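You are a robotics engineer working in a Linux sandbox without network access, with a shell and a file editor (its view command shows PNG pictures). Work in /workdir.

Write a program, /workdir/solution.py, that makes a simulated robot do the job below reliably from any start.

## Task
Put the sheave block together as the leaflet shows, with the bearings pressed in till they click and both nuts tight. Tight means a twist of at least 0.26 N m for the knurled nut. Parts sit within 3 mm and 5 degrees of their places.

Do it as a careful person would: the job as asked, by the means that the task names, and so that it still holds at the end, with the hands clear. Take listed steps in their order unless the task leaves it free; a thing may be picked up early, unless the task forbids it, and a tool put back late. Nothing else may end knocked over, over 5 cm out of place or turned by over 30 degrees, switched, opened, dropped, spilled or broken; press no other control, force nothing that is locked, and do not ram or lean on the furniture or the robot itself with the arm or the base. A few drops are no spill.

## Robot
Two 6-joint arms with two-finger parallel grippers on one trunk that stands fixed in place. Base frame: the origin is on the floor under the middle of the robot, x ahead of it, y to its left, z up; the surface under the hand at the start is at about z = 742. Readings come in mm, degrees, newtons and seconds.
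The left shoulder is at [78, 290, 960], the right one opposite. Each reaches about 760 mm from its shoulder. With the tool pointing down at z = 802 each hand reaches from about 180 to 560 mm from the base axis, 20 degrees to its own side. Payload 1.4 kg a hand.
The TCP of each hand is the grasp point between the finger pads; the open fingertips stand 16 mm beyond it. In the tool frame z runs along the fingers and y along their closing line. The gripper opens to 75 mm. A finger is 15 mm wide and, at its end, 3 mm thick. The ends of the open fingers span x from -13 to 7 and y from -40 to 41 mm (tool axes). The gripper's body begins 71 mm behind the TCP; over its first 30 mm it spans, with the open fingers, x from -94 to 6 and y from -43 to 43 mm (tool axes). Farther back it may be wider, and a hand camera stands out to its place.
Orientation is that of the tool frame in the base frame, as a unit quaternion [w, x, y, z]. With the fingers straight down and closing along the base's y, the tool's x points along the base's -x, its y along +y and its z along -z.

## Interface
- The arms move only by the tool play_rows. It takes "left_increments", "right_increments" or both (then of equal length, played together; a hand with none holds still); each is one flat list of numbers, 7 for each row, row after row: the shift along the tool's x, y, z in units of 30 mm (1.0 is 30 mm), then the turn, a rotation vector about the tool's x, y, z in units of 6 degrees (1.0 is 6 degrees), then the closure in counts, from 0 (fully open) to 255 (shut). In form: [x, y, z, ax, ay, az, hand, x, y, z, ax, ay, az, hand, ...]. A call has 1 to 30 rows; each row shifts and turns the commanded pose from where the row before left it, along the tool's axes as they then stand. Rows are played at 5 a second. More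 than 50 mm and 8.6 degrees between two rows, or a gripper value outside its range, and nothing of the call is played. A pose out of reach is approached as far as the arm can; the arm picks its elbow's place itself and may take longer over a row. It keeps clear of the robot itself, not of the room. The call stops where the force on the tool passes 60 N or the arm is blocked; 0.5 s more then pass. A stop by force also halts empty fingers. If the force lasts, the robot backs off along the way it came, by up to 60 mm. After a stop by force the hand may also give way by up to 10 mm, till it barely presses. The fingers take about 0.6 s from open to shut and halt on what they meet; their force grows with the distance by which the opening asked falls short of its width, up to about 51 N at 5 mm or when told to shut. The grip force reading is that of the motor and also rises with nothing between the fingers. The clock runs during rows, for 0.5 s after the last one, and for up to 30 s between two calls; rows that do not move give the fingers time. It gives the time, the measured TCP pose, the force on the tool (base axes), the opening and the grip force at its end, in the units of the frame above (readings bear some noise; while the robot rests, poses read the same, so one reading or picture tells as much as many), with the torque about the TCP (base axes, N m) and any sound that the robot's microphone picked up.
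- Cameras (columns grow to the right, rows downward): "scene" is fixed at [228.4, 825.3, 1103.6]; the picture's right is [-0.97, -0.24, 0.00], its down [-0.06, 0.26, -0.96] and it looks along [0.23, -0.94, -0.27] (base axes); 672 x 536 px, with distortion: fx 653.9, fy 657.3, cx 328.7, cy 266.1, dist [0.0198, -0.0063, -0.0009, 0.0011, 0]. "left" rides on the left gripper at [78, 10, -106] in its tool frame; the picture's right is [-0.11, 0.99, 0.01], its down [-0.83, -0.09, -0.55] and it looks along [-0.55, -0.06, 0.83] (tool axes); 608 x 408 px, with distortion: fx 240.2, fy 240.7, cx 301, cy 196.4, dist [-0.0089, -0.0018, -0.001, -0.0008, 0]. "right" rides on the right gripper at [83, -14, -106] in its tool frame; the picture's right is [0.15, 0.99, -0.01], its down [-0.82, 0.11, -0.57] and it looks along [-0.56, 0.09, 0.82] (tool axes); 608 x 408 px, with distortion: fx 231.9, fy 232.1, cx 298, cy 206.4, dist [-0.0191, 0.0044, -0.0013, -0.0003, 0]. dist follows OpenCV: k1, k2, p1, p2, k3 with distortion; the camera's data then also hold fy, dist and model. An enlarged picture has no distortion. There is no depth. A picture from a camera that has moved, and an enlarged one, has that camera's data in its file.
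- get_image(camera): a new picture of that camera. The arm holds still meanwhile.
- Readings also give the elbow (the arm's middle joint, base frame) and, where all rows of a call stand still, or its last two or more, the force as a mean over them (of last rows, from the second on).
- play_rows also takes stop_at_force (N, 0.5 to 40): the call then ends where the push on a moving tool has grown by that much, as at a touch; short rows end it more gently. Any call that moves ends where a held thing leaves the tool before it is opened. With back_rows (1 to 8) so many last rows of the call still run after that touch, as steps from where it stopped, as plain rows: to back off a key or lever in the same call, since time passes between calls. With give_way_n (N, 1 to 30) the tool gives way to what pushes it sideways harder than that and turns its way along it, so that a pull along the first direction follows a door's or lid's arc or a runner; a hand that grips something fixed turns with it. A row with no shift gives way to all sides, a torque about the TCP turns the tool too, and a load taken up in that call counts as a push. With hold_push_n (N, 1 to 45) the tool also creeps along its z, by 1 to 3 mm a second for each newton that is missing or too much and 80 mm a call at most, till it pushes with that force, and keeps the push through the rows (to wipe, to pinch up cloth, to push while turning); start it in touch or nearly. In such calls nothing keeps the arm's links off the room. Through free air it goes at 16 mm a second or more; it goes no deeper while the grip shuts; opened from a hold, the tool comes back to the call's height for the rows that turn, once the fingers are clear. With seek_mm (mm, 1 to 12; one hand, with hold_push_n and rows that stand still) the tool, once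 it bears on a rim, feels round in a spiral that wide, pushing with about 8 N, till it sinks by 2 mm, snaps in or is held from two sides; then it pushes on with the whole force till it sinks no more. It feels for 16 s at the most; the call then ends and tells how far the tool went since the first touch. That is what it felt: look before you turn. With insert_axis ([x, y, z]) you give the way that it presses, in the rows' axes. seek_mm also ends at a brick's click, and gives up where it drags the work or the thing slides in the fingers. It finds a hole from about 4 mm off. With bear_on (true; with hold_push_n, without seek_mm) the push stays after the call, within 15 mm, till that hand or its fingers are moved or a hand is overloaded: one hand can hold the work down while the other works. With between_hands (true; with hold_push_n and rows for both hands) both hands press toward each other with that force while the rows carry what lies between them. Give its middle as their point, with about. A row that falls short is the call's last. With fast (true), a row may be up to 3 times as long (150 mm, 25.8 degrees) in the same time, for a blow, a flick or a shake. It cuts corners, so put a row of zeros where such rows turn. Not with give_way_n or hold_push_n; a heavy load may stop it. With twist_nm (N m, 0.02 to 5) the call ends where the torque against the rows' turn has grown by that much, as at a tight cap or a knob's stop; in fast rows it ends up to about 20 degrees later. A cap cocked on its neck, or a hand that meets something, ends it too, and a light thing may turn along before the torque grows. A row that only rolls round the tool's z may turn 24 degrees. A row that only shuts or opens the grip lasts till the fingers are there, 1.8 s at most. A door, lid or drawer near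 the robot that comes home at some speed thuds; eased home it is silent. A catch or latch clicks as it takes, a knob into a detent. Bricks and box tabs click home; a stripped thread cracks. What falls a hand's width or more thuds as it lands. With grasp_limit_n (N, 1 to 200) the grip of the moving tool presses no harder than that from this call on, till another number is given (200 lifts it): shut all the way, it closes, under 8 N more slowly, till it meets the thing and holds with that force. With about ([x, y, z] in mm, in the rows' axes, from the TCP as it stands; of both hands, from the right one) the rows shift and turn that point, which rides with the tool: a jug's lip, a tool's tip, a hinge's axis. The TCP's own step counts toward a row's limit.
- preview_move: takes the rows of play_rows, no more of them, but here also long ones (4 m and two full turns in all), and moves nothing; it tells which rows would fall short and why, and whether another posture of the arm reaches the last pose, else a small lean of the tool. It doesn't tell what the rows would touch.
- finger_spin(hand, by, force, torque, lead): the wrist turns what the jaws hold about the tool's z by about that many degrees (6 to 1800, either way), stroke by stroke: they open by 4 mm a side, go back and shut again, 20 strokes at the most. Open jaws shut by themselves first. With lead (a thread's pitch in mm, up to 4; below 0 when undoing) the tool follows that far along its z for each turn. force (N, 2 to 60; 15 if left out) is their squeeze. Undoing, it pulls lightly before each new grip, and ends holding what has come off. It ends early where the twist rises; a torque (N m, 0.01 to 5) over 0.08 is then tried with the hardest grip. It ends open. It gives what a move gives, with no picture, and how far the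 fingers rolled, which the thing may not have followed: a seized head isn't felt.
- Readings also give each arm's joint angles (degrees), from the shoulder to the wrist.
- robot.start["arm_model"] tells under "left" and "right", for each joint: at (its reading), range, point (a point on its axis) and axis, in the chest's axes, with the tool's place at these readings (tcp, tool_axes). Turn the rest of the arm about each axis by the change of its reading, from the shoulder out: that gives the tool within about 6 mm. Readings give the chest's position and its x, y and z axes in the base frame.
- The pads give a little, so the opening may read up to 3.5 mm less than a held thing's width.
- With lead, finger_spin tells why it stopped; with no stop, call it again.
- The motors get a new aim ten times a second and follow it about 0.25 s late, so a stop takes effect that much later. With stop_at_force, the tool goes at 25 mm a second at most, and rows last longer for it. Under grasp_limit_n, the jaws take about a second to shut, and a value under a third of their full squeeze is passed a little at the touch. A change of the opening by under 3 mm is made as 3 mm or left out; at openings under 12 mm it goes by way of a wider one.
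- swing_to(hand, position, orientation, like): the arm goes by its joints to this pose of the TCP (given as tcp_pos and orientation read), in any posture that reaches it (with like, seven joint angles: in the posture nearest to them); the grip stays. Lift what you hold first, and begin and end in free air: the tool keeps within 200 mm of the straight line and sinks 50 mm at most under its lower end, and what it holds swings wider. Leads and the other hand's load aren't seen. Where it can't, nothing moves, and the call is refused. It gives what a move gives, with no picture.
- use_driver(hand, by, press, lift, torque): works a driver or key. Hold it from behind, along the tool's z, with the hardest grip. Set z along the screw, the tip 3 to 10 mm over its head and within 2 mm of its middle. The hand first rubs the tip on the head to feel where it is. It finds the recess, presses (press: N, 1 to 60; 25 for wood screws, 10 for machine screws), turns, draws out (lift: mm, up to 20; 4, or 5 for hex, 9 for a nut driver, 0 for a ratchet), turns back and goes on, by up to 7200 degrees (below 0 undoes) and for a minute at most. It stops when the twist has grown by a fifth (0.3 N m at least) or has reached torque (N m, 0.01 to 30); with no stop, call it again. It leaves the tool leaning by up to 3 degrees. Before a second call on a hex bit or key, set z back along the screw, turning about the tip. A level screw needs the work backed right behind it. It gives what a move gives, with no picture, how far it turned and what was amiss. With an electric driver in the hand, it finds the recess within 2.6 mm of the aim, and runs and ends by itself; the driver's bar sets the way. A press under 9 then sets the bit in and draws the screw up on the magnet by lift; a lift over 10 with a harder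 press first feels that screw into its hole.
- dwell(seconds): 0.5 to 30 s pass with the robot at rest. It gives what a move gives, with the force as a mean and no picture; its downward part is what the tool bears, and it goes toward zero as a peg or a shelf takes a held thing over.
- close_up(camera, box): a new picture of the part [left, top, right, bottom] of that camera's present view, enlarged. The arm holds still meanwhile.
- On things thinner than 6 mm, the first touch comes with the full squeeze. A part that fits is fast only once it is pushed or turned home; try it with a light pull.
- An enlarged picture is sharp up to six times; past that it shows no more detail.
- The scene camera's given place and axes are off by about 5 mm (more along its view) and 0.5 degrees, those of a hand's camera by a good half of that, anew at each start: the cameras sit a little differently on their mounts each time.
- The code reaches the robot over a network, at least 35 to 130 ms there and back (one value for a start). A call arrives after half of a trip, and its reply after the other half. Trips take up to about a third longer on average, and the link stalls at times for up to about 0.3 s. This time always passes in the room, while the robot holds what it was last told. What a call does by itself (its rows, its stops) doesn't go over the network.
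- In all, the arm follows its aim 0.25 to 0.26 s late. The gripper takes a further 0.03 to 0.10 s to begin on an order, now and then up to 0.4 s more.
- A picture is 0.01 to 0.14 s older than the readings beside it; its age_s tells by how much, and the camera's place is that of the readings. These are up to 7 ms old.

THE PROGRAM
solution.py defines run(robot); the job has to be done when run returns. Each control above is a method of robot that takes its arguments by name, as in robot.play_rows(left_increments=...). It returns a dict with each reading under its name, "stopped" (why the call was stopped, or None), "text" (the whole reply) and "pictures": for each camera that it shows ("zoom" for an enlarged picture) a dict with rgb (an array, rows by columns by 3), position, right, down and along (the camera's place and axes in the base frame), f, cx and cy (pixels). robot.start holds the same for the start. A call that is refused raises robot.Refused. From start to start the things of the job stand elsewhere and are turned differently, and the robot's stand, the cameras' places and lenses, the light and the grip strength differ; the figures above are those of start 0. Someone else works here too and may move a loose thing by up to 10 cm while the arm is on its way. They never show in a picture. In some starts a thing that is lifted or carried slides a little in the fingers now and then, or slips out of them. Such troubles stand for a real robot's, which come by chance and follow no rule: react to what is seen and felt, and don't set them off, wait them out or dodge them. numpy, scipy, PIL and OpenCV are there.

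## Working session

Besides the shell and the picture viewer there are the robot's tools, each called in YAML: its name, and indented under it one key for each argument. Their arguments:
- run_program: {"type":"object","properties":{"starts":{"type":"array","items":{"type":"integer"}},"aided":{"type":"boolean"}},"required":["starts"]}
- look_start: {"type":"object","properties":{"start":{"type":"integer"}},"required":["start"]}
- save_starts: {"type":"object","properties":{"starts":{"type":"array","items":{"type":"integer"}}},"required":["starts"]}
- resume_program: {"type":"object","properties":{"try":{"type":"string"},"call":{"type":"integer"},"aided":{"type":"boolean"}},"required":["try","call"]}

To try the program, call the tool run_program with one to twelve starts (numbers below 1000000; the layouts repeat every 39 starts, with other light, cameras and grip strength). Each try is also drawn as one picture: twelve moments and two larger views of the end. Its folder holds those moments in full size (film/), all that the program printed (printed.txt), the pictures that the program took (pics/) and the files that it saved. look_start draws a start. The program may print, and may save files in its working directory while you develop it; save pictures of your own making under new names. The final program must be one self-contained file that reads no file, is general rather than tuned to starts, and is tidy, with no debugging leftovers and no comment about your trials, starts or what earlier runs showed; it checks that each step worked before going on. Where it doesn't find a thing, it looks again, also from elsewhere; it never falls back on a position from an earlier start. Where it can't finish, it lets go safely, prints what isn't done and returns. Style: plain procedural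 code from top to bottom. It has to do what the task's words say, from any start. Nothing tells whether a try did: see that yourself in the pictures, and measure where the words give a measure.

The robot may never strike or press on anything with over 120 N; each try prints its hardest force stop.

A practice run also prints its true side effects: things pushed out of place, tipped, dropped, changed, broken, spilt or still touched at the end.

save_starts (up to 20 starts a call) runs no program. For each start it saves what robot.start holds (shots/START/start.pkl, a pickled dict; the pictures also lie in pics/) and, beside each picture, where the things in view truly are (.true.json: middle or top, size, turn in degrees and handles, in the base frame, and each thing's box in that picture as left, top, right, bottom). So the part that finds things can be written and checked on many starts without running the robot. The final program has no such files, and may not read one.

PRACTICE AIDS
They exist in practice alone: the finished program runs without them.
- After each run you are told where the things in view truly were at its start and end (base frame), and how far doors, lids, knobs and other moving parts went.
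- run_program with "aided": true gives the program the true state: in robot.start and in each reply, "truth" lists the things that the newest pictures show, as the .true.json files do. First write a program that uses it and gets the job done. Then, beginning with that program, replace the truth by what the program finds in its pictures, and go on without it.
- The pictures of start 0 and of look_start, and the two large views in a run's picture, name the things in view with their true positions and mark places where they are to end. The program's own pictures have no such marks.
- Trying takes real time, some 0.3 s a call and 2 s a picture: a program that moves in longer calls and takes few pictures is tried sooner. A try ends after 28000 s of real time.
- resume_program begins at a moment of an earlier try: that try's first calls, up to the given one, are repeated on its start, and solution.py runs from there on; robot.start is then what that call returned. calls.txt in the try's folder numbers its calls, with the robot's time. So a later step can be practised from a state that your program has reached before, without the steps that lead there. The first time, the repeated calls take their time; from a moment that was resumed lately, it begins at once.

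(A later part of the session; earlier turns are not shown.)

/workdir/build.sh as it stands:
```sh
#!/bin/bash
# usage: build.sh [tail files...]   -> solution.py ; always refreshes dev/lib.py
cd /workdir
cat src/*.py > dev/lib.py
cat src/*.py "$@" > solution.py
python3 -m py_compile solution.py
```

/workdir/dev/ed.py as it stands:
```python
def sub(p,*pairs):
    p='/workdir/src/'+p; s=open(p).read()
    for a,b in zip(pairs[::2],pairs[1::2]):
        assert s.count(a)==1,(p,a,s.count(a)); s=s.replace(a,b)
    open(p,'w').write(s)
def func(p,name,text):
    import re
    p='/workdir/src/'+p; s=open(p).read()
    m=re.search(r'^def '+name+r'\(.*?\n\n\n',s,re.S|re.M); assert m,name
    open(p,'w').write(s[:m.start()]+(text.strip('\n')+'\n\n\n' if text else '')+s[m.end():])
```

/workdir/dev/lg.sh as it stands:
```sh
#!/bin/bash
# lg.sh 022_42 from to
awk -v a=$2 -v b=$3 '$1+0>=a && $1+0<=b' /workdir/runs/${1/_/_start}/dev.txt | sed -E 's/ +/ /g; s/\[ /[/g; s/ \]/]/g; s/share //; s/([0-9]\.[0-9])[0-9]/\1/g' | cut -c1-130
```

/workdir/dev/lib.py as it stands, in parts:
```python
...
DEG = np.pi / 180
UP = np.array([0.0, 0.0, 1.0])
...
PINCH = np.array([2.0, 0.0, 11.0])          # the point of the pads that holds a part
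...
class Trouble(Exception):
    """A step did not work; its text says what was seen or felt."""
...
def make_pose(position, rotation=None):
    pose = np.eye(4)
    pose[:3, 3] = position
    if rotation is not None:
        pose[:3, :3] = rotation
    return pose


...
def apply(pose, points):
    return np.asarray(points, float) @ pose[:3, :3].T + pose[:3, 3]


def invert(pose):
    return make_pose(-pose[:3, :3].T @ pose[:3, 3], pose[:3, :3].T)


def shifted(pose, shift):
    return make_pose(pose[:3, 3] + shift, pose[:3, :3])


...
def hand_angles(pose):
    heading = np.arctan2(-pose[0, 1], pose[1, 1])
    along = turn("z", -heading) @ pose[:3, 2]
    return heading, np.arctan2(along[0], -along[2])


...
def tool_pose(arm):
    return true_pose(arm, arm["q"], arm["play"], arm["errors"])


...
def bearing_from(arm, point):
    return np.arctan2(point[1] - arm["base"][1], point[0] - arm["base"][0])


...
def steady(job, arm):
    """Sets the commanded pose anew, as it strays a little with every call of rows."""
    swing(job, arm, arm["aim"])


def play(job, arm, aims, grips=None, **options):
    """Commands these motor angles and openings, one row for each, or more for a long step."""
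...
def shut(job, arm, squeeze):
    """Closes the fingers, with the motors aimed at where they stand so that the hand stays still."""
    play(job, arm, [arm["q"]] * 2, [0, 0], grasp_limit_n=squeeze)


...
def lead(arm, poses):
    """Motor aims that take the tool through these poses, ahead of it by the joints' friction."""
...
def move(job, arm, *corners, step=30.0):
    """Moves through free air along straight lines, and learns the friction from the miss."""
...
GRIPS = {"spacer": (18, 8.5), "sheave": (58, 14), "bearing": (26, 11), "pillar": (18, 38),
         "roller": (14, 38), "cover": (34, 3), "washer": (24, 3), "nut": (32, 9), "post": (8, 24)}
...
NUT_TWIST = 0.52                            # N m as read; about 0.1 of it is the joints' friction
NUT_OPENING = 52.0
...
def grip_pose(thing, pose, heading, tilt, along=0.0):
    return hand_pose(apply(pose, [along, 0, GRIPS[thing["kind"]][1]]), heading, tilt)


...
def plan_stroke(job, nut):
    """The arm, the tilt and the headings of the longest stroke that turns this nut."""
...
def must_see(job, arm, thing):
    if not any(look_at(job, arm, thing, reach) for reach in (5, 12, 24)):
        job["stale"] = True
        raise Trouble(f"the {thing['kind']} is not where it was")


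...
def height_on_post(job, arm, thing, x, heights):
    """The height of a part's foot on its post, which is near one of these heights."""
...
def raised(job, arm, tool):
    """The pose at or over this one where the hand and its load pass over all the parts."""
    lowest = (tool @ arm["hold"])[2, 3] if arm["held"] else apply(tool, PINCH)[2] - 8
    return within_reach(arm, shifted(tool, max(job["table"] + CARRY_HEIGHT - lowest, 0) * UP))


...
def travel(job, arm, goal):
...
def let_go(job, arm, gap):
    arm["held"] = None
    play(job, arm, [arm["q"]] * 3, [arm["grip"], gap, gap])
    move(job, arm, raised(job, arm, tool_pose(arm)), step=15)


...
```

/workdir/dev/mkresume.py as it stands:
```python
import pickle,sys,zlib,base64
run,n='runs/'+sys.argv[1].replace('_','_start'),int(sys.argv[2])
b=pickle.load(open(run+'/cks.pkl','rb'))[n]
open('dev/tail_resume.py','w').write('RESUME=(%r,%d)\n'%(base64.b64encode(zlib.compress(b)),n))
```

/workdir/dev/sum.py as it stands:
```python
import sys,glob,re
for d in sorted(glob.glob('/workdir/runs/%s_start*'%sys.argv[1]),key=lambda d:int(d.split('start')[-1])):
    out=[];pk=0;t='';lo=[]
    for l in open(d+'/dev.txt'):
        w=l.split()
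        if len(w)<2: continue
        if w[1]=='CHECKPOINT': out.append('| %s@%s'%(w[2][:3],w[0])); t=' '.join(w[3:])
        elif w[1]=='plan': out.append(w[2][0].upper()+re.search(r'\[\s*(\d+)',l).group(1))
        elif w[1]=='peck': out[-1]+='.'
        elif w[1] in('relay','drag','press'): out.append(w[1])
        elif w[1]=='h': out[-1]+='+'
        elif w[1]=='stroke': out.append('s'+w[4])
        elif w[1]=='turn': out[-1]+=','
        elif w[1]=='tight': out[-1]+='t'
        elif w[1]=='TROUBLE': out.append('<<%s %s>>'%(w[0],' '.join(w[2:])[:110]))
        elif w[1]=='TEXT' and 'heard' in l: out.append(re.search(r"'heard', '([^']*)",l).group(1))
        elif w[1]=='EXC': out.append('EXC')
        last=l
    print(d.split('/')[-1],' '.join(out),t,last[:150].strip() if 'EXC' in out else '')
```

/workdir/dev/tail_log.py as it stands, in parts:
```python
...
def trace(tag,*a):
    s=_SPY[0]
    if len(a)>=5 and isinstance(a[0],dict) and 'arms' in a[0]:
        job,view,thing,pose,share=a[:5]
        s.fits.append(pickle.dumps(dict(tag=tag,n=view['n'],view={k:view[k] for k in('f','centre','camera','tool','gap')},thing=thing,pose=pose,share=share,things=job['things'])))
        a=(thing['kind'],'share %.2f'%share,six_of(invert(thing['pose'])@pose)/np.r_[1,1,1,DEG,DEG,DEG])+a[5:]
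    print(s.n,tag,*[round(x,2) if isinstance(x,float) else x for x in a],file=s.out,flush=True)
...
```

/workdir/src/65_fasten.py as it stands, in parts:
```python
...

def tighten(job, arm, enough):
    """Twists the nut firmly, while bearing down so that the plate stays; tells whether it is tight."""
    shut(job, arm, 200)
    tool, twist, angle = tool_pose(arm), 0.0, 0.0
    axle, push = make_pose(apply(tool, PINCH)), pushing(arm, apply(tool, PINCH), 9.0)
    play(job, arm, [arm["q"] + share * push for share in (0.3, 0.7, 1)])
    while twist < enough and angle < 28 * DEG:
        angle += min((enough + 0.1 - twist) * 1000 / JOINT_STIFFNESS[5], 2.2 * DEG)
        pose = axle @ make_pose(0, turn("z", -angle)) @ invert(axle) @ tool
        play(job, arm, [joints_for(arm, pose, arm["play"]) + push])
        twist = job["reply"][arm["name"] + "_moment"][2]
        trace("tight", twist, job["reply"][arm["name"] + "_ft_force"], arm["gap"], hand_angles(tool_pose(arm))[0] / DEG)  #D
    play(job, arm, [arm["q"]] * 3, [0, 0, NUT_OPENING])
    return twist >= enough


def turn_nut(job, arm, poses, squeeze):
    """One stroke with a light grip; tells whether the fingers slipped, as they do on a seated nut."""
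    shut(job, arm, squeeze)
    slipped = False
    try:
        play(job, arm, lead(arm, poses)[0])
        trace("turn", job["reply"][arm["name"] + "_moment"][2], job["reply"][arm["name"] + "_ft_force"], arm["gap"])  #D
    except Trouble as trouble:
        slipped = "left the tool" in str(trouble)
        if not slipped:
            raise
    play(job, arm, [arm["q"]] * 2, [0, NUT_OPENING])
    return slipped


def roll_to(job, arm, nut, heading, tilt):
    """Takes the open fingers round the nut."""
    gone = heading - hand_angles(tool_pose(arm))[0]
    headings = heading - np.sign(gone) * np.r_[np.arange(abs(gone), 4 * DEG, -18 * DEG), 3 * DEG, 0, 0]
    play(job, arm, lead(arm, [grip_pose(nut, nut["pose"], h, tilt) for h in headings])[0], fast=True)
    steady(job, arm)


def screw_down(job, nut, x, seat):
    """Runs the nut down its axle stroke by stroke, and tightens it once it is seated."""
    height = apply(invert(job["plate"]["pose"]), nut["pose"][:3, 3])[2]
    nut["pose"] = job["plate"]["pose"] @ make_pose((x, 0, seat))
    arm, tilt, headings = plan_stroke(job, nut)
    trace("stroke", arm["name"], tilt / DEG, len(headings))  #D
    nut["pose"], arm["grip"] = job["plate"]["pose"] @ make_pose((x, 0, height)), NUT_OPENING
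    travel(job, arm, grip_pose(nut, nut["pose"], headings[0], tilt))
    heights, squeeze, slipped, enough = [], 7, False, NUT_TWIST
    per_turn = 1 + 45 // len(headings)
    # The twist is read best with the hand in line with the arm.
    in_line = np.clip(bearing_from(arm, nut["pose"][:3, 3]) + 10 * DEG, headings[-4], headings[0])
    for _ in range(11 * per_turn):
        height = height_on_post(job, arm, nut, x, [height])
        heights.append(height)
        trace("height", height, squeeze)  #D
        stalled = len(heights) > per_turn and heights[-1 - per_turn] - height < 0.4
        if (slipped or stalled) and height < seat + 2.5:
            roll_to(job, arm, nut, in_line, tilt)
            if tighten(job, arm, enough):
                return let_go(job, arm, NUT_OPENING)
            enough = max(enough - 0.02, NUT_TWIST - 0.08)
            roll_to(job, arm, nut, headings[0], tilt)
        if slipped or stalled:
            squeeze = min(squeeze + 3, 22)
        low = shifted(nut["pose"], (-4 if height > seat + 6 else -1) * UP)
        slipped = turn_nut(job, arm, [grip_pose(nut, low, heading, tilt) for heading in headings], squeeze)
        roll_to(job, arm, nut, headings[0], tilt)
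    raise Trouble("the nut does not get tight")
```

run_program:
  starts: [233,202,198,224,200,201,203,204]

```text
start 233: the program ran to its end; ended at 1720 s after 1628 calls; force stops 0; side effects: none; picture: runs/030_start233/film.png
truly, at the start (base frame, mm): pulley wall plate middle [559.0, -13.0, 775.0], turned -97.0 degrees; cover plate middle [455.0, -4.0, 753.0], turned 94.0 degrees; steel pillar middle [450.0, 213.0, 761.0], turned -106.0 degrees; brass spacer middle [554.0, 198.0, 744.0], turned 76.0 degrees; brass spacer middle [464.0, -169.0, 744.0], turned -86.0 degrees; pulley sheave middle [624.0, -165.0, 748.0], turned -73.0 degrees; keeper roller middle [557.0, 296.0, 769.0], turned 129.0 degrees; thick washer middle [542.0, 354.0, 756.0], turned -82.0 degrees; brass spacer middle [466.0, -226.0, 744.0], turned 165.0 degrees; brass spacer middle [625.0, 193.0, 744.0], turned 89.0 degrees; pulley sheave middle [654.0, -330.0, 748.0], turned -56.0 degrees; keeper roller middle [404.0, 139.0, 761.0], turned -89.0 degrees; thick washer middle [518.0, 303.0, 756.0], turned 97.0 degrees; flanged bearing middle [654.0, -27.0, 747.0], turned 151.0 degrees; knurled nut middle [654.0, 120.0, 746.0], turned -53.0 degrees; flanged bearing middle [526.0, -216.0, 747.0], turned -129.0 degrees
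truly, at the end (base frame, mm): pulley wall plate middle [548.0, -27.0, 775.0], turned -98.0 degrees; cover plate middle [548.0, -27.0, 792.0], turned 82.0 degrees; steel pillar middle [548.0, -27.0, 767.0], turned -127.0 degrees; brass spacer middle [555.0, 26.0, 785.0], turned 40.0 degrees; brass spacer middle [541.0, -80.0, 785.0], turned -84.0 degrees; pulley sheave middle [541.0, -80.0, 764.0], turned -34.0 degrees; keeper roller middle [560.0, 66.0, 767.0], turned 102.0 degrees; thick washer middle [554.0, 27.0, 796.0], turned -117.0 degrees; brass spacer middle [555.0, 27.0, 750.0], turned 86.0 degrees; pulley sheave middle [555.0, 26.0, 764.0], turned 0.0 degrees; keeper roller middle [535.0, -120.0, 767.0], turned -130.0 degrees; thick washer middle [528.0, 304.0, 753.0], turned 117.0 degrees; flanged bearing middle [555.0, 26.0, 772.0], turned 135.0 degrees; knurled nut middle [654.0, 120.0, 746.0], turned -53.0 degrees; flanged bearing middle [541.0, -80.0, 772.0], turned -136.0 degrees; knurled nut middle [502.0, 183.0, 746.0], turned 53.0 degrees
Attempt 1 at a spacer failed: the spacer is not where it was.
Attempt 1 at a sheave failed: the right arm stopped: stopped in row 7 (right hand): the held thing left the tool; the commanded pose is now the measured one.
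Attempt 1 at a washer failed: the washer does not go onto its post.
Attempt 2 at a washer failed: the washer is not where it was.
Attempt 3 at a washer failed: the washer is not on its post.
Attempt 4 at a washer failed: the washer is not on its post.
Attempt 5 at a washer failed: the washer is not on its post.
Attempt 6 at a washer failed: the washer is not on its post.
Attempt 7 at a washer failed: the washer is not on its post.
Attempt 8 at a washer failed: the washer is not on its post.
Not finished, as a washer could not be fitted in 8 attempts. Still to be fitted: 1 x washer, 2 x nut.

start 202: the program ran to its end; ended at 1339 s after 1427 calls; force stops 0; side effects: tp roller1 on the floor; picture: runs/030_start202/film.png
truly, at the start (base frame, mm): pulley wall plate middle [528.0, -78.0, 769.0], turned -103.0 degrees; cover plate middle [381.0, -153.0, 747.0], turned 93.0 degrees; steel pillar middle [461.0, 96.0, 756.0], turned 38.0 degrees; brass spacer middle [469.0, 58.0, 738.0], turned -138.0 degrees; brass spacer middle [363.0, -450.0, 738.0], turned -178.0 degrees; pulley sheave middle [573.0, -279.0, 742.0], turned 168.0 degrees; keeper roller middle [388.0, 266.0, 755.0], turned -38.0 degrees; thick washer middle [549.0, 218.0, 750.0], turned -85.0 degrees; brass spacer middle [471.0, 240.0, 738.0], turned 56.0 degrees; brass spacer middle [596.0, -102.0, 738.0], turned 109.0 degrees; pulley sheave middle [406.0, -349.0, 742.0], turned -58.0 degrees; keeper roller middle [416.0, 117.0, 755.0], turned -78.0 degrees; thick washer middle [544.0, 154.0, 750.0], turned -91.0 degrees; flanged bearing middle [539.0, -325.0, 741.0], turned 173.0 degrees; knurled nut middle [491.0, -449.0, 740.0], turned -157.0 degrees; flanged bearing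 middle [445.0, 6.0, 741.0], turned -40.0 degrees
truly, at the end (base frame, mm): pulley wall plate middle [500.0, -104.0, 769.0], turned -96.0 degrees; cover plate middle [381.0, -153.0, 747.0], turned 93.0 degrees; steel pillar middle [432.0, 119.0, 741.0], turned 42.0 degrees; brass spacer middle [494.0, -157.0, 779.0], turned 162.0 degrees; brass spacer middle [493.0, -157.0, 744.0], turned -146.0 degrees; pulley sheave middle [506.0, -50.0, 758.0], turned -136.0 degrees; keeper roller middle [388.0, 266.0, 755.0], turned -38.0 degrees; thick washer middle [549.0, 218.0, 750.0], turned -85.0 degrees; brass spacer middle [506.0, -50.0, 779.0], turned 19.0 degrees; brass spacer middle [506.0, -50.0, 744.0], turned 140.0 degrees; pulley sheave middle [494.0, -157.0, 758.0], turned -2.0 degrees; keeper roller middle [503.0, -146.0, -1.0], turned 32.0 degrees; thick washer middle [544.0, 154.0, 750.0], turned -91.0 degrees; flanged bearing middle [494.0, -157.0, 766.0], turned -159.0 degrees; knurled nut middle [491.0, -449.0, 740.0], turned -157.0 degrees; flanged bearing middle [506.0, -50.0, 766.0], turned -10.0 degrees
Attempt 1 at a pillar failed: the right arm stopped: stopped in row 7 (right hand): the held thing left the tool; the commanded pose is now the measured one.
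Attempt 2 at a pillar failed: the pillar is not on its post.
Attempt 3 at a pillar failed: the pillar is not on its post.
Attempt 4 at a pillar failed: the pillar is not on its post.
Attempt 5 at a pillar failed: the pillar is not on its post.
Attempt 6 at a pillar failed: the pillar is not on its post.
Attempt 7 at a pillar failed: the pillar is not on its post.
Attempt 8 at a pillar failed: the pillar is not on its post.
Not finished, as a pillar could not be fitted in 8 attempts. Still to be fitted: 1 x pillar, 2 x roller, 1 x cover, 2 x washer, 2 x nut.

start 198: the program ran to its end; ended at 1701 s after 1355 calls; force stops 0; side effects: none; picture: runs/030_start198/film.png
truly, at the start (base frame, mm): pulley wall plate middle [571.0, -38.0, 776.0], turned -84.0 degrees; cover plate middle [423.0, -19.0, 753.0], turned 101.0 degrees; steel pillar middle [400.0, 149.0, 762.0], turned 148.0 degrees; brass spacer middle [653.0, -330.0, 744.0], turned -84.0 degrees; brass spacer middle [565.0, -290.0, 744.0], turned 140.0 degrees; pulley sheave middle [619.0, -212.0, 748.0], turned -35.0 degrees; keeper roller middle [433.0, 378.0, 762.0], turned 67.0 degrees; thick washer middle [522.0, 302.0, 757.0], turned 72.0 degrees; brass spacer middle [545.0, 155.0, 744.0], turned 155.0 degrees; brass spacer middle [468.0, 91.0, 744.0], turned 139.0 degrees; pulley sheave middle [569.0, -386.0, 748.0], turned 24.0 degrees; keeper roller middle [617.0, 127.0, 762.0], turned -61.0 degrees; thick washer middle [510.0, 243.0, 757.0], turned 116.0 degrees; flanged bearing middle [469.0, -200.0, 747.0], turned -86.0 degrees; knurled nut middle [452.0, -272.0, 746.0], turned -132.0 degrees; flanged bearing middle [364.0, -23.0, 747.0], turned 126.0 degrees
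truly, at the end (base frame, mm): pulley wall plate middle [619.0, -20.0, 776.0], turned -109.0 degrees; cover plate middle [619.0, -20.0, 793.0], turned 71.0 degrees; steel pillar middle [620.0, -20.0, 768.0], turned 97.0 degrees; brass spacer middle [602.0, -71.0, 785.0], turned -84.0 degrees; pulley sheave middle [637.0, 31.0, 764.0], turned -17.0 degrees; keeper roller middle [650.0, 68.0, 768.0], turned 5.0 degrees; thick washer middle [602.0, -71.0, 796.0], turned 33.0 degrees; brass spacer middle [637.0, 31.0, 785.0], turned 114.0 degrees; brass spacer middle [637.0, 31.0, 750.0], turned 125.0 degrees; pulley sheave middle [602.0, -71.0, 764.0], turned 76.0 degrees; keeper roller middle [588.0, -109.0, 768.0], turned -142.0 degrees; thick washer middle [637.0, 31.0, 796.0], turned 78.0 degrees; flanged bearing middle [602.0, -71.0, 772.0], turned -114.0 degrees; knurled nut middle [602.0, -71.0, 805.0], turned -114.0 degrees; flanged bearing middle [637.0, 31.0, 772.0], turned 122.0 degrees; knurled nut middle [637.0, 31.0, 805.0], turned 112.0 degrees
Attempt 1 at a sheave failed: the sheave is not where it was.
While pressing a bearing in, the right arm stopped: stopped in row 12 (right hand): the arm was blocked; the commanded pose is now the measured one.
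Attempt 1 at a cover failed: the cover does not go onto its post.
Attempt 2 at a cover failed: the cover does not go onto its post.
Attempt 1 at a washer failed: the washer sits askew in the fingers.
Attempt 1 at a nut failed: the left arm stopped: stopped in row 1 (left hand): the held thing left the tool; the commanded pose is now the measured one.
Attempt 2 at a nut failed: the plate is not where it was.
The sheave block is together: both bearings clicked and both nuts are tight.

start 224: the program ran to its end; ended at 1202 s after 874 calls; force stops 0; side effects: none; picture: runs/030_start224/film.png
truly, at the start (base frame, mm): pulley wall plate middle [591.0, -66.0, 772.0], turned -87.0 degrees; cover plate middle [429.0, -136.0, 750.0], turned 77.0 degrees; steel pillar middle [485.0, 123.0, 759.0], turned -126.0 degrees; brass spacer middle [547.0, 355.0, 741.0], turned -47.0 degrees; brass spacer middle [472.0, -385.0, 741.0], turned 43.0 degrees; pulley sheave middle [565.0, -298.0, 745.0], turned 13.0 degrees; keeper roller middle [426.0, 182.0, 758.0], turned -135.0 degrees; thick washer middle [593.0, 231.0, 754.0], turned -119.0 degrees; brass spacer middle [385.0, -267.0, 741.0], turned -1.0 degrees; brass spacer middle [617.0, 69.0, 741.0], turned 160.0 degrees; pulley sheave middle [478.0, -287.0, 745.0], turned -80.0 degrees; keeper roller middle [488.0, -39.0, 758.0], turned 155.0 degrees; thick washer middle [587.0, 178.0, 754.0], turned -107.0 degrees; flanged bearing middle [505.0, -9.0, 744.0], turned -119.0 degrees; knurled nut middle [517.0, 181.0, 743.0], turned 162.0 degrees; flanged bearing middle [578.0, -416.0, 744.0], turned 154.0 degrees
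truly, at the end (base frame, mm): pulley wall plate middle [563.0, -84.0, 772.0], turned -71.0 degrees; cover plate middle [563.0, -84.0, 789.0], turned 109.0 degrees; steel pillar middle [563.0, -85.0, 765.0], turned -147.0 degrees; brass spacer middle [546.0, -33.0, 782.0], turned -89.0 degrees; pulley sheave middle [546.0, -33.0, 761.0], turned 74.0 degrees; keeper roller middle [533.0, 4.0, 764.0], turned -146.0 degrees; thick washer middle [546.0, -34.0, 793.0], turned -116.0 degrees; brass spacer middle [581.0, -135.0, 747.0], turned 27.0 degrees; pulley sheave middle [580.0, -135.0, 761.0], turned -5.0 degrees; keeper roller middle [593.0, -174.0, 764.0], turned 137.0 degrees; thick washer middle [580.0, -136.0, 793.0], turned -140.0 degrees; flanged bearing middle [580.0, -135.0, 769.0], turned -145.0 degrees; knurled nut middle [545.0, -33.0, 802.0], turned 130.0 degrees; knurled nut middle [580.0, -136.0, 802.0], turned -121.0 degrees
While pressing a bearing in, the right arm stopped: stopped in row 12 (right hand): the arm was blocked; the commanded pose is now the measured one.
The sheave block is together: both bearings clicked and both nuts are tight.

start 200: the program ran to its end; ended at 1256 s after 890 calls; force stops 0; side effects: none; picture: runs/030_start200/film.png
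truly, at the start (base frame, mm): pulley wall plate middle [576.0, -39.0, 777.0], turned -99.0 degrees; cover plate middle [440.0, 7.0, 755.0], turned 101.0 degrees; steel pillar middle [388.0, 335.0, 764.0], turned -77.0 degrees; brass spacer middle [521.0, 142.0, 746.0], turned 89.0 degrees; brass spacer middle [511.0, -314.0, 746.0], turned -15.0 degrees; pulley sheave middle [507.0, -379.0, 750.0], turned -46.0 degrees; keeper roller middle [509.0, 43.0, 763.0], turned -12.0 degrees; thick washer middle [548.0, 334.0, 758.0], turned -115.0 degrees; brass spacer middle [632.0, 117.0, 746.0], turned -39.0 degrees; brass spacer middle [405.0, 169.0, 746.0], turned -3.0 degrees; pulley sheave middle [568.0, -250.0, 750.0], turned -59.0 degrees; keeper roller middle [378.0, 120.0, 763.0], turned 126.0 degrees; thick washer middle [524.0, 276.0, 758.0], turned -111.0 degrees; flanged bearing middle [466.0, 194.0, 749.0], turned 165.0 degrees; knurled nut middle [560.0, 105.0, 748.0], turned 123.0 degrees; flanged bearing middle [487.0, -261.0, 749.0], turned 143.0 degrees
truly, at the end (base frame, mm): pulley wall plate middle [538.0, -56.0, 777.0], turned -80.0 degrees; cover plate middle [537.0, -56.0, 794.0], turned 100.0 degrees; steel pillar middle [538.0, -56.0, 770.0], turned -67.0 degrees; brass spacer middle [528.0, -3.0, 752.0], turned 101.0 degrees; pulley sheave middle [548.0, -109.0, 766.0], turned 27.0 degrees; keeper roller middle [521.0, 36.0, 769.0], turned -19.0 degrees; thick washer middle [547.0, -109.0, 798.0], turned -131.0 degrees; brass spacer middle [547.0, -109.0, 787.0], turned -5.0 degrees; pulley sheave middle [528.0, -3.0, 766.0], turned 6.0 degrees; keeper roller middle [555.0, -148.0, 769.0], turned 89.0 degrees; thick washer middle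 [528.0, -3.0, 798.0], turned -124.0 degrees; flanged bearing middle [528.0, -3.0, 774.0], turned 172.0 degrees; knurled nut middle [528.0, -3.0, 807.0], turned 113.0 degrees; flanged bearing middle [548.0, -109.0, 774.0], turned -177.0 degrees; knurled nut middle [548.0, -109.0, 807.0], turned 46.0 degrees
While pressing a bearing in, the right arm stopped: stopped in row 12 (right hand): the arm was blocked; the commanded pose is now the measured one.
Attempt 1 at a roller failed: the roller is not where it was.
The sheave block is together: both bearings clicked and both nuts are tight.

start 201: the program ran to its end; ended at 1144 s after 850 calls; force stops 1, the hardest at 62 N; side effects: none; picture: runs/030_start201/film.png
truly, at the start (base frame, mm): pulley wall plate middle [473.0, 131.0, 781.0], turned -80.0 degrees; cover plate middle [326.0, 70.0, 758.0], turned 95.0 degrees; steel pillar middle [308.0, 340.0, 767.0], turned 107.0 degrees; brass spacer middle [388.0, 71.0, 749.0], turned -16.0 degrees; brass spacer middle [514.0, -231.0, 749.0], turned 84.0 degrees; pulley sheave middle [473.0, -175.0, 753.0], turned -96.0 degrees; keeper roller middle [383.0, 202.0, 767.0], turned -28.0 degrees; thick washer middle [430.0, 417.0, 762.0], turned 103.0 degrees; brass spacer middle [419.0, -299.0, 749.0], turned 85.0 degrees; brass spacer middle [530.0, 255.0, 749.0], turned -74.0 degrees; pulley sheave middle [518.0, -61.0, 753.0], turned -1.0 degrees; keeper roller middle [376.0, 393.0, 767.0], turned -17.0 degrees; thick washer middle [447.0, 359.0, 762.0], turned -79.0 degrees; flanged bearing middle [412.0, 36.0, 752.0], turned -11.0 degrees; knurled nut middle [396.0, 325.0, 751.0], turned -150.0 degrees; flanged bearing middle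 [369.0, -122.0, 752.0], turned -133.0 degrees
truly, at the end (base frame, mm): pulley wall plate middle [492.0, 114.0, 781.0], turned -167.0 degrees; cover plate middle [492.0, 114.0, 798.0], turned 13.0 degrees; steel pillar middle [493.0, 114.0, 773.0], turned 28.0 degrees; brass spacer middle [545.0, 126.0, 755.0], turned -74.0 degrees; pulley sheave middle [440.0, 102.0, 769.0], turned -125.0 degrees; keeper roller middle [401.0, 93.0, 773.0], turned -127.0 degrees; thick washer middle [440.0, 102.0, 801.0], turned 0.0 degrees; brass spacer middle [440.0, 102.0, 790.0], turned 40.0 degrees; brass spacer middle [440.0, 102.0, 755.0], turned 167.0 degrees; pulley sheave middle [545.0, 126.0, 769.0], turned -105.0 degrees; thick washer middle [545.0, 126.0, 801.0], turned -171.0 degrees; flanged bearing middle [545.0, 126.0, 777.0], turned -79.0 degrees; knurled nut middle [440.0, 102.0, 810.0], turned 92.0 degrees; flanged bearing middle [440.0, 102.0, 777.0], turned 172.0 degrees; knurled nut middle [545.0, 126.0, 810.0], turned -134.0 degrees; air tank middle [494.0, 546.0, 767.0], turned 58.0 degrees
While pressing a bearing in, the left arm stopped: stopped in row 12 (left hand): the force on the tool passed its limit at 62 N (the readings are from after the stop); the commanded pose is now the measured one.
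Attempt 1 at a nut failed: the plate is not where it was.
The sheave block is together: both bearings clicked and both nuts are tight.

start 203: the program ran to its end; ended at 1040 s after 774 calls; force stops 0; side effects: none; picture: runs/030_start203/film.png
truly, at the start (base frame, mm): pulley wall plate middle [502.0, 99.0, 780.0], turned -75.0 degrees; cover plate middle [343.0, 8.0, 758.0], turned 96.0 degrees; steel pillar middle [386.0, 175.0, 766.0], turned -75.0 degrees; brass spacer middle [424.0, 9.0, 749.0], turned 96.0 degrees; brass spacer middle [331.0, -122.0, 749.0], turned -56.0 degrees; pulley sheave middle [376.0, -276.0, 753.0], turned 82.0 degrees; keeper roller middle [353.0, 231.0, 766.0], turned -95.0 degrees; thick washer middle [422.0, 337.0, 761.0], turned -33.0 degrees; brass spacer middle [414.0, -348.0, 749.0], turned -164.0 degrees; brass spacer middle [285.0, 151.0, 749.0], turned -137.0 degrees; pulley sheave middle [403.0, -164.0, 753.0], turned -62.0 degrees; keeper roller middle [331.0, 348.0, 766.0], turned 72.0 degrees; thick washer middle [448.0, 279.0, 761.0], turned -59.0 degrees; flanged bearing middle [343.0, 405.0, 752.0], turned 158.0 degrees; knurled nut middle [292.0, -60.0, 751.0], turned 26.0 degrees; flanged bearing middle [413.0, -62.0, 752.0], turned 115.0 degrees
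truly, at the end (base frame, mm): pulley wall plate middle [504.0, 101.0, 780.0], turned -82.0 degrees; cover plate middle [504.0, 101.0, 797.0], turned 98.0 degrees; steel pillar middle [504.0, 101.0, 772.0], turned -91.0 degrees; brass spacer middle [497.0, 154.0, 755.0], turned 109.0 degrees; brass spacer middle [511.0, 48.0, 755.0], turned -14.0 degrees; pulley sheave middle [512.0, 47.0, 769.0], turned -151.0 degrees; keeper roller middle [518.0, 8.0, 772.0], turned -120.0 degrees; thick washer middle [497.0, 155.0, 800.0], turned -36.0 degrees; brass spacer middle [512.0, 47.0, 790.0], turned -115.0 degrees; brass spacer middle [496.0, 154.0, 790.0], turned -106.0 degrees; pulley sheave middle [497.0, 155.0, 769.0], turned -68.0 degrees; keeper roller middle [491.0, 194.0, 772.0], turned 60.0 degrees; thick washer middle [511.0, 47.0, 800.0], turned -64.0 degrees; flanged bearing middle [497.0, 155.0, 777.0], turned 122.0 degrees; knurled nut middle [496.0, 155.0, 809.0], turned 3.0 degrees; flanged bearing middle [512.0, 47.0, 777.0], turned 147.0 degrees
The sheave block is together: both bearings clicked and both nuts are tight.

start 204: the program ran to its end; ended at 1287 s after 1052 calls; force stops 0; side effects: none; picture: runs/030_start204/film.png
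truly, at the start (base frame, mm): pulley wall plate middle [503.0, 30.0, 784.0], turned -93.0 degrees; cover plate middle [362.0, 88.0, 762.0], turned 88.0 degrees; steel pillar middle [421.0, 130.0, 771.0], turned -87.0 degrees; brass spacer middle [475.0, 460.0, 753.0], turned -45.0 degrees; brass spacer middle [349.0, 417.0, 753.0], turned 69.0 degrees; pulley sheave middle [279.0, -284.0, 757.0], turned -117.0 degrees; keeper roller middle [513.0, 352.0, 779.0], turned 82.0 degrees; thick washer middle [439.0, 346.0, 766.0], turned -109.0 degrees; brass spacer middle [535.0, 421.0, 753.0], turned 95.0 degrees; brass spacer middle [306.0, 298.0, 753.0], turned -92.0 degrees; pulley sheave middle [419.0, -191.0, 757.0], turned 18.0 degrees; keeper roller middle [375.0, 322.0, 771.0], turned -91.0 degrees; thick washer middle [445.0, 284.0, 766.0], turned -106.0 degrees; flanged bearing middle [342.0, -159.0, 756.0], turned -126.0 degrees; knurled nut middle [405.0, -24.0, 755.0], turned 82.0 degrees; flanged bearing middle [409.0, 65.0, 756.0], turned -89.0 degrees
truly, at the end (base frame, mm): pulley wall plate middle [502.0, 30.0, 784.0], turned -94.0 degrees; cover plate middle [502.0, 30.0, 801.0], turned 86.0 degrees; steel pillar middle [503.0, 30.0, 777.0], turned -96.0 degrees; pulley sheave middle [506.0, 84.0, 773.0], turned -123.0 degrees; keeper roller middle [496.0, -63.0, 777.0], turned 37.0 degrees; thick washer middle [499.0, -24.0, 805.0], turned -141.0 degrees; brass spacer middle [506.0, 84.0, 759.0], turned 43.0 degrees; pulley sheave middle [499.0, -24.0, 773.0], turned 84.0 degrees; keeper roller middle [508.0, 124.0, 777.0], turned -116.0 degrees; thick washer middle [505.0, 84.0, 805.0], turned -128.0 degrees; flanged bearing middle [499.0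, -24.0, 781.0], turned -126.0 degrees; knurled nut middle [506.0, 84.0, 814.0], turned 97.0 degrees; flanged bearing middle [506.0, 84.0, 781.0], turned -93.0 degrees; knurled nut middle [499.0, -24.0, 814.0], turned 40.0 degrees; peg board middle [467.0, 314.0, 758.0], turned -95.0 degrees
Attempt 1 at a sheave failed: the sheave is not where it was.
The sheave block is together: both bearings clicked and both nuts are tight.
```

```bash
cd /workdir && python3 dev/sum.py 030 | sed -E 's/\| (spa|she|bea|pil|rol|cov|was)@[0-9]+ [LR][0-9]+\.{1,2} (press snap\+? )?//g; s/real=.*//; s/the (left|right) arm stopped: stopped in//g; s/; the commanded pose is now[a-z ]*//g; s/(<<[0-9]+ the [a-z]+ is not on its post>> )+/\1/' | cut -c1-520; grep -E " (tight|height|turn) " runs/030_start201/dev.txt | sed -E 's/ +/ /g;s/\[ /[/' | awk '$1>575 && $1<720 {printf "%s; ", $0}' | tail -c 900
```

```text
030_start198 | she@162 R31 <<170 the sheave is not where it was>> R31. | rol@449 relay R31. | cov@489 L44.............. <<561 the cover does not go onto its post>> L44.............. <<640 the cover does not go onto its post>> L44. | was@702 L44........... <<759 the washer sits askew in the fingers>> L44. | nut@788 L31. s17,,,,,,,,,,,,,,,,,,,tttttttttttttttttttttttttt,,,tttttttttt <<1056  row 1 (left hand): the held thing left the tool>> s11 <<1064 the plate is not where it was>> s13,,tt | nut@1153 R36. s15,,,,,,,,,
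030_start200 | bea@205 R26..... press snap | bea@260 L36.... press snap+ | pil@359 drag L36.... | rol@437 L31 <<443 the roller is not where it was>> L26. | nut@583 L26. s19,,,,,,,,,,,,,,,,tt | nut@737 R31.. s19,,,,,,,,,,,,,,,tt t=1015 
030_start201 | bea@204 L14.... press snap | nut@496 L14.. s23,,,,,,,,,,,,,,tt | nut@633 L14. s23,,,,,,,,,,,,,,, <<765 the plate is not where it was>> s23,,tt t=829 
030_start202 | spa@119 drag R14. | spa@154 R26... | spa@320 L31..... | pil@358 R26 thud, thud <<370  row 7 (right hand): the held thing left the tool>> <<1424 the pillar is not on its post>> t=438 
030_start203 | nut@482 L14. s23,,,,,,,,,,,,,,ttt | nut@614 L31.... s21,,,,,,,,,,,,,,,tt t=802 
030_start204 | she@273 R20 <<281 the sheave is not where it was>> R20. | nut@748 L20.. s23,,,,,,,,,,,,,,,tt | nut@889 R20. s19,,,,,,,,,,,,,,,,,,tt t=1037 
030_start224 | bea@251 drag R26. press snap | was@480 relay R31.. | nut@526 R26. s19,,,,,,,,,,,,,,,,,,tt | nut@684 L36...... s19,,,,,,,,,,,,,,,,,tttttttttttttt t=919 
030_start233 | spa@119 R26 <<126 the spacer is not where it was>> R26. | she@229 R31 <<239  row 7 (right hand): the held thing left the tool>> R31.............. | pil@510 drag L36. | was@639 L40.............. <<709 the washer does not go onto its post>> L40 <<721 the washer is not where it was>> <<1625 the washer is not on its post>> t=813 
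t 60.83 7; 590 turn 0.1 [-3.8, 1.8, -0.4] 29.5; 595 height 60.22 7; 597 turn 0.1 [-4.8, 0.9, 0.7] 29.9; 602 height 59.67 7; 604 turn 0.08 [-5.9, 2.7, 0.4] 30.6; 609 height 58.94 7; 611 turn 0.03 [-7.5, -0.5, 0.9] 17.6; 616 height 58.74 7; 618 turn 0.27 [-0.2, -0.5, -0.4] 31.2; 624 height 58.56 7; 629 tight 0.31 [2.5, -0.2, 8.7] 30.4 -6.44; 630 tight 0.52 [2.4, -2.6, 9.5] 30.4 -6.53; 657 height 66.23 7; 659 turn 0.1 [-6.8, 3.7, -0.2] 29.9; 664 height 65.78 7; 666 turn 0.09 [-7.6, 4.8, 0.2] 30.6; 671 height 65.11 7; 673 turn 0.05 [-3.8, 1.6, 0.1] 31.0; 678 height 64.37 7; 680 turn 0.11 [-3.3, 0.8, 0.1] 31.5; 685 height 63.63 7; 687 turn 0.07 [-7.2, 4.4, 0.8] 31.5; 692 height 63.07 7; 694 turn 0.14 [-7.2, 5.5, 0.5] 31.5; 699 height 62.33 7; 701 turn 0.09 [-0.5, 0.5, 0.6] 31.2; 706 height 61.86 7; 708 turn 0.07 [-6.6, 3.4, -0.3] 30.6; 713 height 61.28 7; 715 turn 0.08 [-2.5, 1.8, 0.3] 29.3; 
```

```bash
cd /workdir && cat > dev/nut.sh <<'E'
#!/bin/bash
grep -E " (tight|height|turn) " /workdir/runs/${1/_/_start}/dev.txt | sed -E 's/\[.*\]//' | awk -v a=$2 -v b=$3 '$1>=a && $1<=b {if($2=="height") printf "h%s ",$3; else if($2=="turn") printf "T%s/%s ",$3,$4; else printf "%s/%s/%d ",$3,$4,$5}'; echo
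E
chmod +x dev/nut.sh; dev/nut.sh 030_201 735 850; dev/nut.sh 030_198 930 1150; dev/nut.sh 030_224 830 870; dev/lg.sh 030_198 940 1064 | grep "look plate" | awk '{printf "%s %s %s %s %s; ",$1,$4,$5,$6,$10}'
```

```text
T0.1/31.0 h58.92 T0.0/14.3 h58.72 T0.27/29.7 h58.22 T0.11/29.5 h58.31 T0.28/29.9 h58.47 T0.07/18.7 h58.37 0.28/28.8/-19 0.54/28.8/-19 
T0.05/29.4 h60.71 T0.11/29.4 h60.38 T0.1/29.4 h60.08 T0.06/30.1 h59.56 h59.0 0.07/0.0/-20 0.07/0.0/-23 0.07/0.0/-25 0.08/0.0/-27 0.08/0.0/-30 0.08/0.0/-32 0.08/0.0/-34 0.07/0.0/-36 0.07/0.0/-39 0.09/0.0/-41 0.11/0.0/-43 0.08/0.0/-45 0.1/0.0/-47 h58.64 0.07/30.4/-21 0.1/30.1/-23 0.12/30.1/-25 0.08/30.1/-28 0.06/30.1/-30 0.1/30.1/-32 0.03/30.1/-35 0.09/30.1/-37 0.1/30.1/-39 0.08/30.1/-42 0.09/30.1/-43 0.11/30.1/-46 0.11/30.1/-48 T0.12/0.0 h58.66 T-0.03/0.0 h58.45 T0.05/0.0 h58.37 0.13/25.9/-21 0.18/25.3/-24 0.17/25.0/-25 0.22/24.6/-28 0.3/24.6/-29 0.37/24.3/-31 0.43/24.3/-32 0.39/24.0/-32 0.4/24.0/-33 0.39/24.0/-34 h58.24 T0.18/31.7 h58.18 T0.09/28.8 h58.3 h58.01 0.48/30.4/-15 0.52/30.4/-15 
T0.11/29.4 h59.47 T0.21/31.4 h59.09 T0.15/31.2 h59.51 0.47/30.8/37 0.38/30.8/37 0.44/30.8/36 0.41/30.8/35 0.35/30.8/33 0.38/30.6/32 0.29/30.4/30 0.26/30.2/28 0.23/29.8/25 0.12/29.6/23 0.18/29.4/20 0.22/29.0/19 0.49/28.8/17 0.53/28.8/17 
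941 0.6 [1.0 0.1 0.0]; 948 0.6 [-0.4 -0.5 -0.2]; 955 0.5 [2.7 -6.5 -4.2]; 963 0.3 [1.8 -6.1 4.9]; 964 0.3 [1.8 -7.4 3.3]; 965 0.5 [1.6 -18.3 -9.8]; 993 0.4 [0.5 -5.5 -4.2]; 994 0.6 [0.9 -6.5 -2.8]; 1021 0.3 [0.4 4.2 -4.7]; 1022 0.3 [1.2 14.2 13.4]; 1023 0.6 [-0.3 19.2 10.9]; 1030 0.1 [0.0 -4.3 0.7]; 1031 0.3 [5.8 -7.2 5.9]; 1032 0.6 [5.8 -22.3 -11.0]; 1039 0.6 [0.1 -9.6 -6.3]; 1062 0.1 [-0.1 -3.4 -3.3]; 1063 0.2 [-7.7 10.4 -8.5]; 1064 0.2 [-10.7 24.0 -5.9]; 
```

```bash
cd /workdir && python3 - <<'E'
import sys; sys.path.insert(0,'dev')
from ed import *
func('65_fasten.py','turn_nut','''
def turn_nut(job, arm, poses, squeeze):
    """One stroke with a light grip; tells whether the nut held it up, as a seated one does."""
    shut(job, arm, squeeze)
    held_up = False
    try:
        if grips_nut(arm):
            play(job, arm, lead(arm, poses)[0], twist_nm=0.015 * squeeze)
        trace("turn", job["reply"][arm["name"] + "_moment"][2], job["reply"][arm["name"] + "_ft_force"], arm["gap"])  #D
    except Trouble as trouble:
        trace("held_up", str(trouble), job["reply"][arm["name"] + "_moment"][2], arm["gap"])  #D
        held_up = True
    play(job, arm, [arm["q"]] * 2, [0, NUT_OPENING])
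    return held_up
''')
func('65_fasten.py','roll_to','''
def roll_to(job, arm, nut, heading, tilt):
    """Takes the open fingers round the nut, or over it if it is not between them."""
    if np.linalg.norm((apply(tool_pose(arm), PINCH) - nut["pose"][:3, 3])[:2]) > 7:
        return travel(job, arm, grip_pose(nut, nut["pose"], heading, tilt))
    gone = heading - hand_angles(tool_pose(arm))[0]
    headings = heading - np.sign(gone) * np.r_[np.arange(abs(gone), 4 * DEG, -18 * DEG), 3 * DEG, 0, 0]
    play(job, arm, lead(arm, [grip_pose(nut, nut["pose"], h, tilt) for h in headings])[0], fast=True)
    steady(job, arm)
''')
sub('65_fasten.py','def tighten(','''def grips_nut(arm):
    return -4.5 < arm["gap"] - GRIPS["nut"][0] < 1.5


def tighten(''','while twist < enough and angle < 28 * DEG:','while twist < enough and angle < 28 * DEG and grips_nut(arm):',
'''    play(job, arm, [arm["q"]] * 3, [0, 0, NUT_OPENING])
    return twist >= enough''','''    tight = twist >= enough and grips_nut(arm)
    play(job, arm, [arm["q"]] * 3, [0, 0, NUT_OPENING])
    return tight''')
func('65_fasten.py','screw_down','''
def screw_down(job, nut, x, seat):
    """Runs the nut down its axle stroke by stroke, and tightens it once it is seated."""
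    height = apply(invert(job["plate"]["pose"]), nut["pose"][:3, 3])[2]
    nut["pose"] = job["plate"]["pose"] @ make_pose((x, 0, seat))
    arm, tilt, headings = plan_stroke(job, nut)
    trace("stroke", arm["name"], tilt / DEG, len(headings))  #D
    nut["pose"], arm["grip"] = job["plate"]["pose"] @ make_pose((x, 0, height)), NUT_OPENING
    travel(job, arm, raised(job, arm, grip_pose(nut, nut["pose"], headings[0], tilt)))
    must_see(job, arm, job["plate"])
    move(job, arm, grip_pose(nut, job["plate"]["pose"] @ make_pose((x, 0, height)), headings[0], tilt), step=10)
    heights, squeeze, held_up, enough = [], 7, False, NUT_TWIST
    per_turn = 1 + 45 // len(headings)
    # The twist is read best with the hand in line with the arm.
    in_line = np.clip(bearing_from(arm, nut["pose"][:3, 3]) + 10 * DEG, headings[-4], headings[0])
    for _ in range(14 * per_turn):
        height = height_on_post(job, arm, nut, x, [height])
        heights.append(height)
        trace("height", height, squeeze)  #D
        held_up |= len(heights) > per_turn and heights[-1 - per_turn] - height < 0.4
        if held_up and height < seat + 2.5:
            roll_to(job, arm, nut, in_line, tilt)
            if tighten(job, arm, enough):
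                return let_go(job, arm, NUT_OPENING)
            enough = max(enough - 0.02, NUT_TWIST - 0.08)
            height = height_on_post(job, arm, nut, x, [height])
        squeeze = min(squeeze + 2 * held_up, 22)
        roll_to(job, arm, nut, headings[0], tilt)
        low = shifted(nut["pose"], (-4 if height > seat + 6 else -1) * UP)
        stroke = np.linspace(headings[0], headings[-1], 30 if height < seat + 2 else len(headings))
        held_up = turn_nut(job, arm, [grip_pose(nut, low, heading, tilt) for heading in stroke], float(squeeze))
    raise Trouble("the nut does not get tight")
''')
E
python3 dev/mkresume.py 030_201 633; ./build.sh dev/tail_log.py dev/tail_resume.py; sed -i 's/(tight|height|turn) /(tight|height|turn|held_up) /; s/else if($2=="turn")/else if($2=="held_up") printf "UP%s,%s\/%s ",$10,$(NF-1),$NF; else if($2=="turn")/' dev/nut.sh
```

```text
(no output)
```

resume_program:
  try: "030_start201"
  call: 633

```text
start 201: the program ran to its end; ended at 2347 s after 1802 calls; force stops 1, the hardest at 62 N; side effects: none; picture: runs/031_start201/film.png
truly, at the start (base frame, mm): pulley wall plate middle [473.0, 131.0, 781.0], turned -80.0 degrees; cover plate middle [326.0, 70.0, 758.0], turned 95.0 degrees; steel pillar middle [308.0, 340.0, 767.0], turned 107.0 degrees; brass spacer middle [388.0, 71.0, 749.0], turned -16.0 degrees; brass spacer middle [514.0, -231.0, 749.0], turned 84.0 degrees; pulley sheave middle [473.0, -175.0, 753.0], turned -96.0 degrees; keeper roller middle [383.0, 202.0, 767.0], turned -28.0 degrees; thick washer middle [430.0, 417.0, 762.0], turned 103.0 degrees; brass spacer middle [419.0, -299.0, 749.0], turned 85.0 degrees; brass spacer middle [530.0, 255.0, 749.0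], turned -74.0 degrees; pulley sheave middle [518.0, -61.0, 753.0], turned -1.0 degrees; keeper roller middle [376.0, 393.0, 767.0], turned -17.0 degrees; thick washer middle [447.0, 359.0, 762.0], turned -79.0 degrees; flanged bearing middle [412.0, 36.0, 752.0], turned -11.0 degrees; knurled nut middle [396.0, 325.0, 751.0], turned -150.0 degrees; flanged bearing middle [369.0, -122.0, 752.0], turned -133.0 degrees
truly, at the end (base frame, mm): pulley wall plate middle [457.0, 134.0, 781.0], turned -106.0 degrees; cover plate middle [457.0, 135.0, 798.0], turned 75.0 degrees; steel pillar middle [457.0, 135.0, 773.0], turned 90.0 degrees; brass spacer middle [471.0, 186.0, 755.0], turned -13.0 degrees; brass spacer middle [471.0, 187.0, 790.0], turned 110.0 degrees; pulley sheave middle [443.0, 82.0, 769.0], turned -63.0 degrees; keeper roller middle [432.0, 44.0, 773.0], turned -65.0 degrees; thick washer middle [443.0, 82.0, 801.0], turned 62.0 degrees; brass spacer middle [443.0, 82.0, 790.0], turned 102.0 degrees; brass spacer middle [443.0, 82.0, 755.0], turned -131.0 degrees; pulley sheave middle [471.0, 187.0, 769.0], turned -44.0 degrees; keeper roller middle [482.0, 225.0, 773.0], turned -69.0 degrees; thick washer middle [471.0, 187.0, 801.0], turned -109.0 degrees; flanged bearing middle [471.0, 187.0, 777.0], turned -18.0 degrees; knurled nut middle [442.0, 82.0, 810.0], turned 167.0 degrees; flanged bearing middle [443.0, 82.0, 777.0], turned -126.0 degrees
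Attempt 1 at a nut failed: the nut does not get tight.
Attempt 2 at a nut failed: the nut does not get tight.
Attempt 3 at a nut failed: the nut does not get tight.
Attempt 4 at a nut failed: the nut does not get tight.
Attempt 5 at a nut failed: the nut does not get tight.
Attempt 6 at a nut failed: the nut does not get tight.
Attempt 7 at a nut failed: the nut does not get tight.
```

```bash
cd /workdir; grep -m3 held_up runs/031_start201/dev.txt | cut -c1-260; dev/nut.sh 031_201 633 800 | cut -c1-500; dev/nut.sh 031_201 2340 2500 | tail -c 400
```

```text
2419 held_up the left arm stopped: stopped in row 20 (left hand): the held thing left the tool; the commanded pose is now the measured one -0.01 0.0
h66.33 T0.02/40.3 h66.45 T-0.02/40.3 h66.41 T-0.05/40.3 h66.25 T0.03/37.4 h66.15 T0.03/40.3 h66.22 T-0.03/40.3 h66.3 T0.0/37.4 h66.24 T0.02/40.3 h66.22 T0.02/37.4 h66.22 T0.0/40.5 h66.25 T-0.07/34.3 h66.24 T0.03/37.4 h66.19 T0.09/29.5 h65.3 T-0.06/34.5 h65.47 T-0.02/40.5 h65.52 T-0.03/40.3 h65.54 T0.04/40.3 h65.5 T0.06/37.2 h65.63 T0.05/37.2 h65.6 T0.04/40.5 h65.51 T0.05/40.7 h65.48 T0.02/39.6 h65.49 T-0.04/39.8 h65.51 
.0/-27 0.06/31.0/-29 0.11/31.0/-32 0.09/31.0/-34 0.06/31.0/-36 0.11/31.0/-38 0.12/31.0/-40 0.11/31.0/-42 0.08/31.0/-45 0.09/31.0/-47 T0.03/40.3 h58.46 T-0.03/40.3 h58.55 0.04/29.7/-21 0.11/29.7/-23 0.1/29.7/-25 0.06/29.7/-27 0.08/29.7/-29 0.07/29.7/-32 0.07/29.7/-34 0.07/29.7/-36 0.11/29.7/-38 0.1/29.7/-40 0.1/29.7/-43 0.15/29.7/-44 0.15/29.7/-47 UP20,-0.01/0.0 h58.57 0.35/30.8/-19 0.49/30.8/-19 
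```

```bash
cd /workdir && python3 - <<'E'
import sys; sys.path.insert(0,'dev')
from ed import *
sub('65_fasten.py','''    shut(job, arm, squeeze)
    held_up = False
''','''    for _ in range(4):                      # a light grip closes slowly
        if not grips_nut(arm):
            shut(job, arm, squeeze)
    held_up = False
''')
E
echo "ATTEMPTS=1" >> dev/tail_resume.py; ./build.sh dev/tail_log.py dev/tail_resume.py
```

```text
(no output)
```

resume_program:
  try: "030_start201"
  call: 633

```text
start 201: the program ran to its end; ended at 1108 s after 174 calls; force stops 0; side effects: none; picture: runs/032_start201/film.png
truly, at the start (base frame, mm): pulley wall plate middle [473.0, 131.0, 781.0], turned -80.0 degrees; cover plate middle [326.0, 70.0, 758.0], turned 95.0 degrees; steel pillar middle [308.0, 340.0, 767.0], turned 107.0 degrees; brass spacer middle [388.0, 71.0, 749.0], turned -16.0 degrees; brass spacer middle [514.0, -231.0, 749.0], turned 84.0 degrees; pulley sheave middle [473.0, -175.0, 753.0], turned -96.0 degrees; keeper roller middle [383.0, 202.0, 767.0], turned -28.0 degrees; thick washer middle [430.0, 417.0, 762.0], turned 103.0 degrees; brass spacer middle [419.0, -299.0, 749.0], turned 85.0 degrees; brass spacer middle [530.0, 255.0, 749.0], turned -74.0 degrees; pulley sheave middle [518.0, -61.0, 753.0], turned -1.0 degrees; keeper roller middle [376.0, 393.0, 767.0], turned -17.0 degrees; thick washer middle [447.0, 359.0, 762.0], turned -79.0 degrees; flanged bearing middle [412.0, 36.0, 752.0], turned -11.0 degrees; knurled nut middle [396.0, 325.0, 751.0], turned -150.0 degrees; flanged bearing middle [369.0, -122.0, 752.0], turned -133.0 degrees
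truly, at the end (base frame, mm): pulley wall plate middle [462.0, 133.0, 781.0], turned -103.0 degrees; cover plate middle [462.0, 133.0, 798.0], turned 77.0 degrees; steel pillar middle [462.0, 133.0, 773.0], turned 93.0 degrees; pulley sheave middle [450.0, 80.0, 769.0], turned -60.0 degrees; keeper roller middle [441.0, 41.0, 773.0], turned -62.0 degrees; thick washer middle [450.0, 81.0, 801.0], turned 64.0 degrees; pulley sheave middle [473.0, 186.0, 769.0], turned -41.0 degrees; keeper roller middle [482.0, 225.0, 773.0], turned -66.0 degrees; flanged bearing middle [473.0, 186.0, 777.0], turned -15.0 degrees; knurled nut middle [450.0, 80.0, 810.0], turned 164.0 degrees; flanged bearing middle [450.0, 80.0, 777.0], turned -123.0 degrees; knurled nut middle [474.0, 186.0, 810.0], turned -69.0 degrees; air tank middle [494.0, 546.0, 767.0], turned 58.0 degrees; peg board middle [466.0, 393.0, 754.0], turned -79.0 degrees
```

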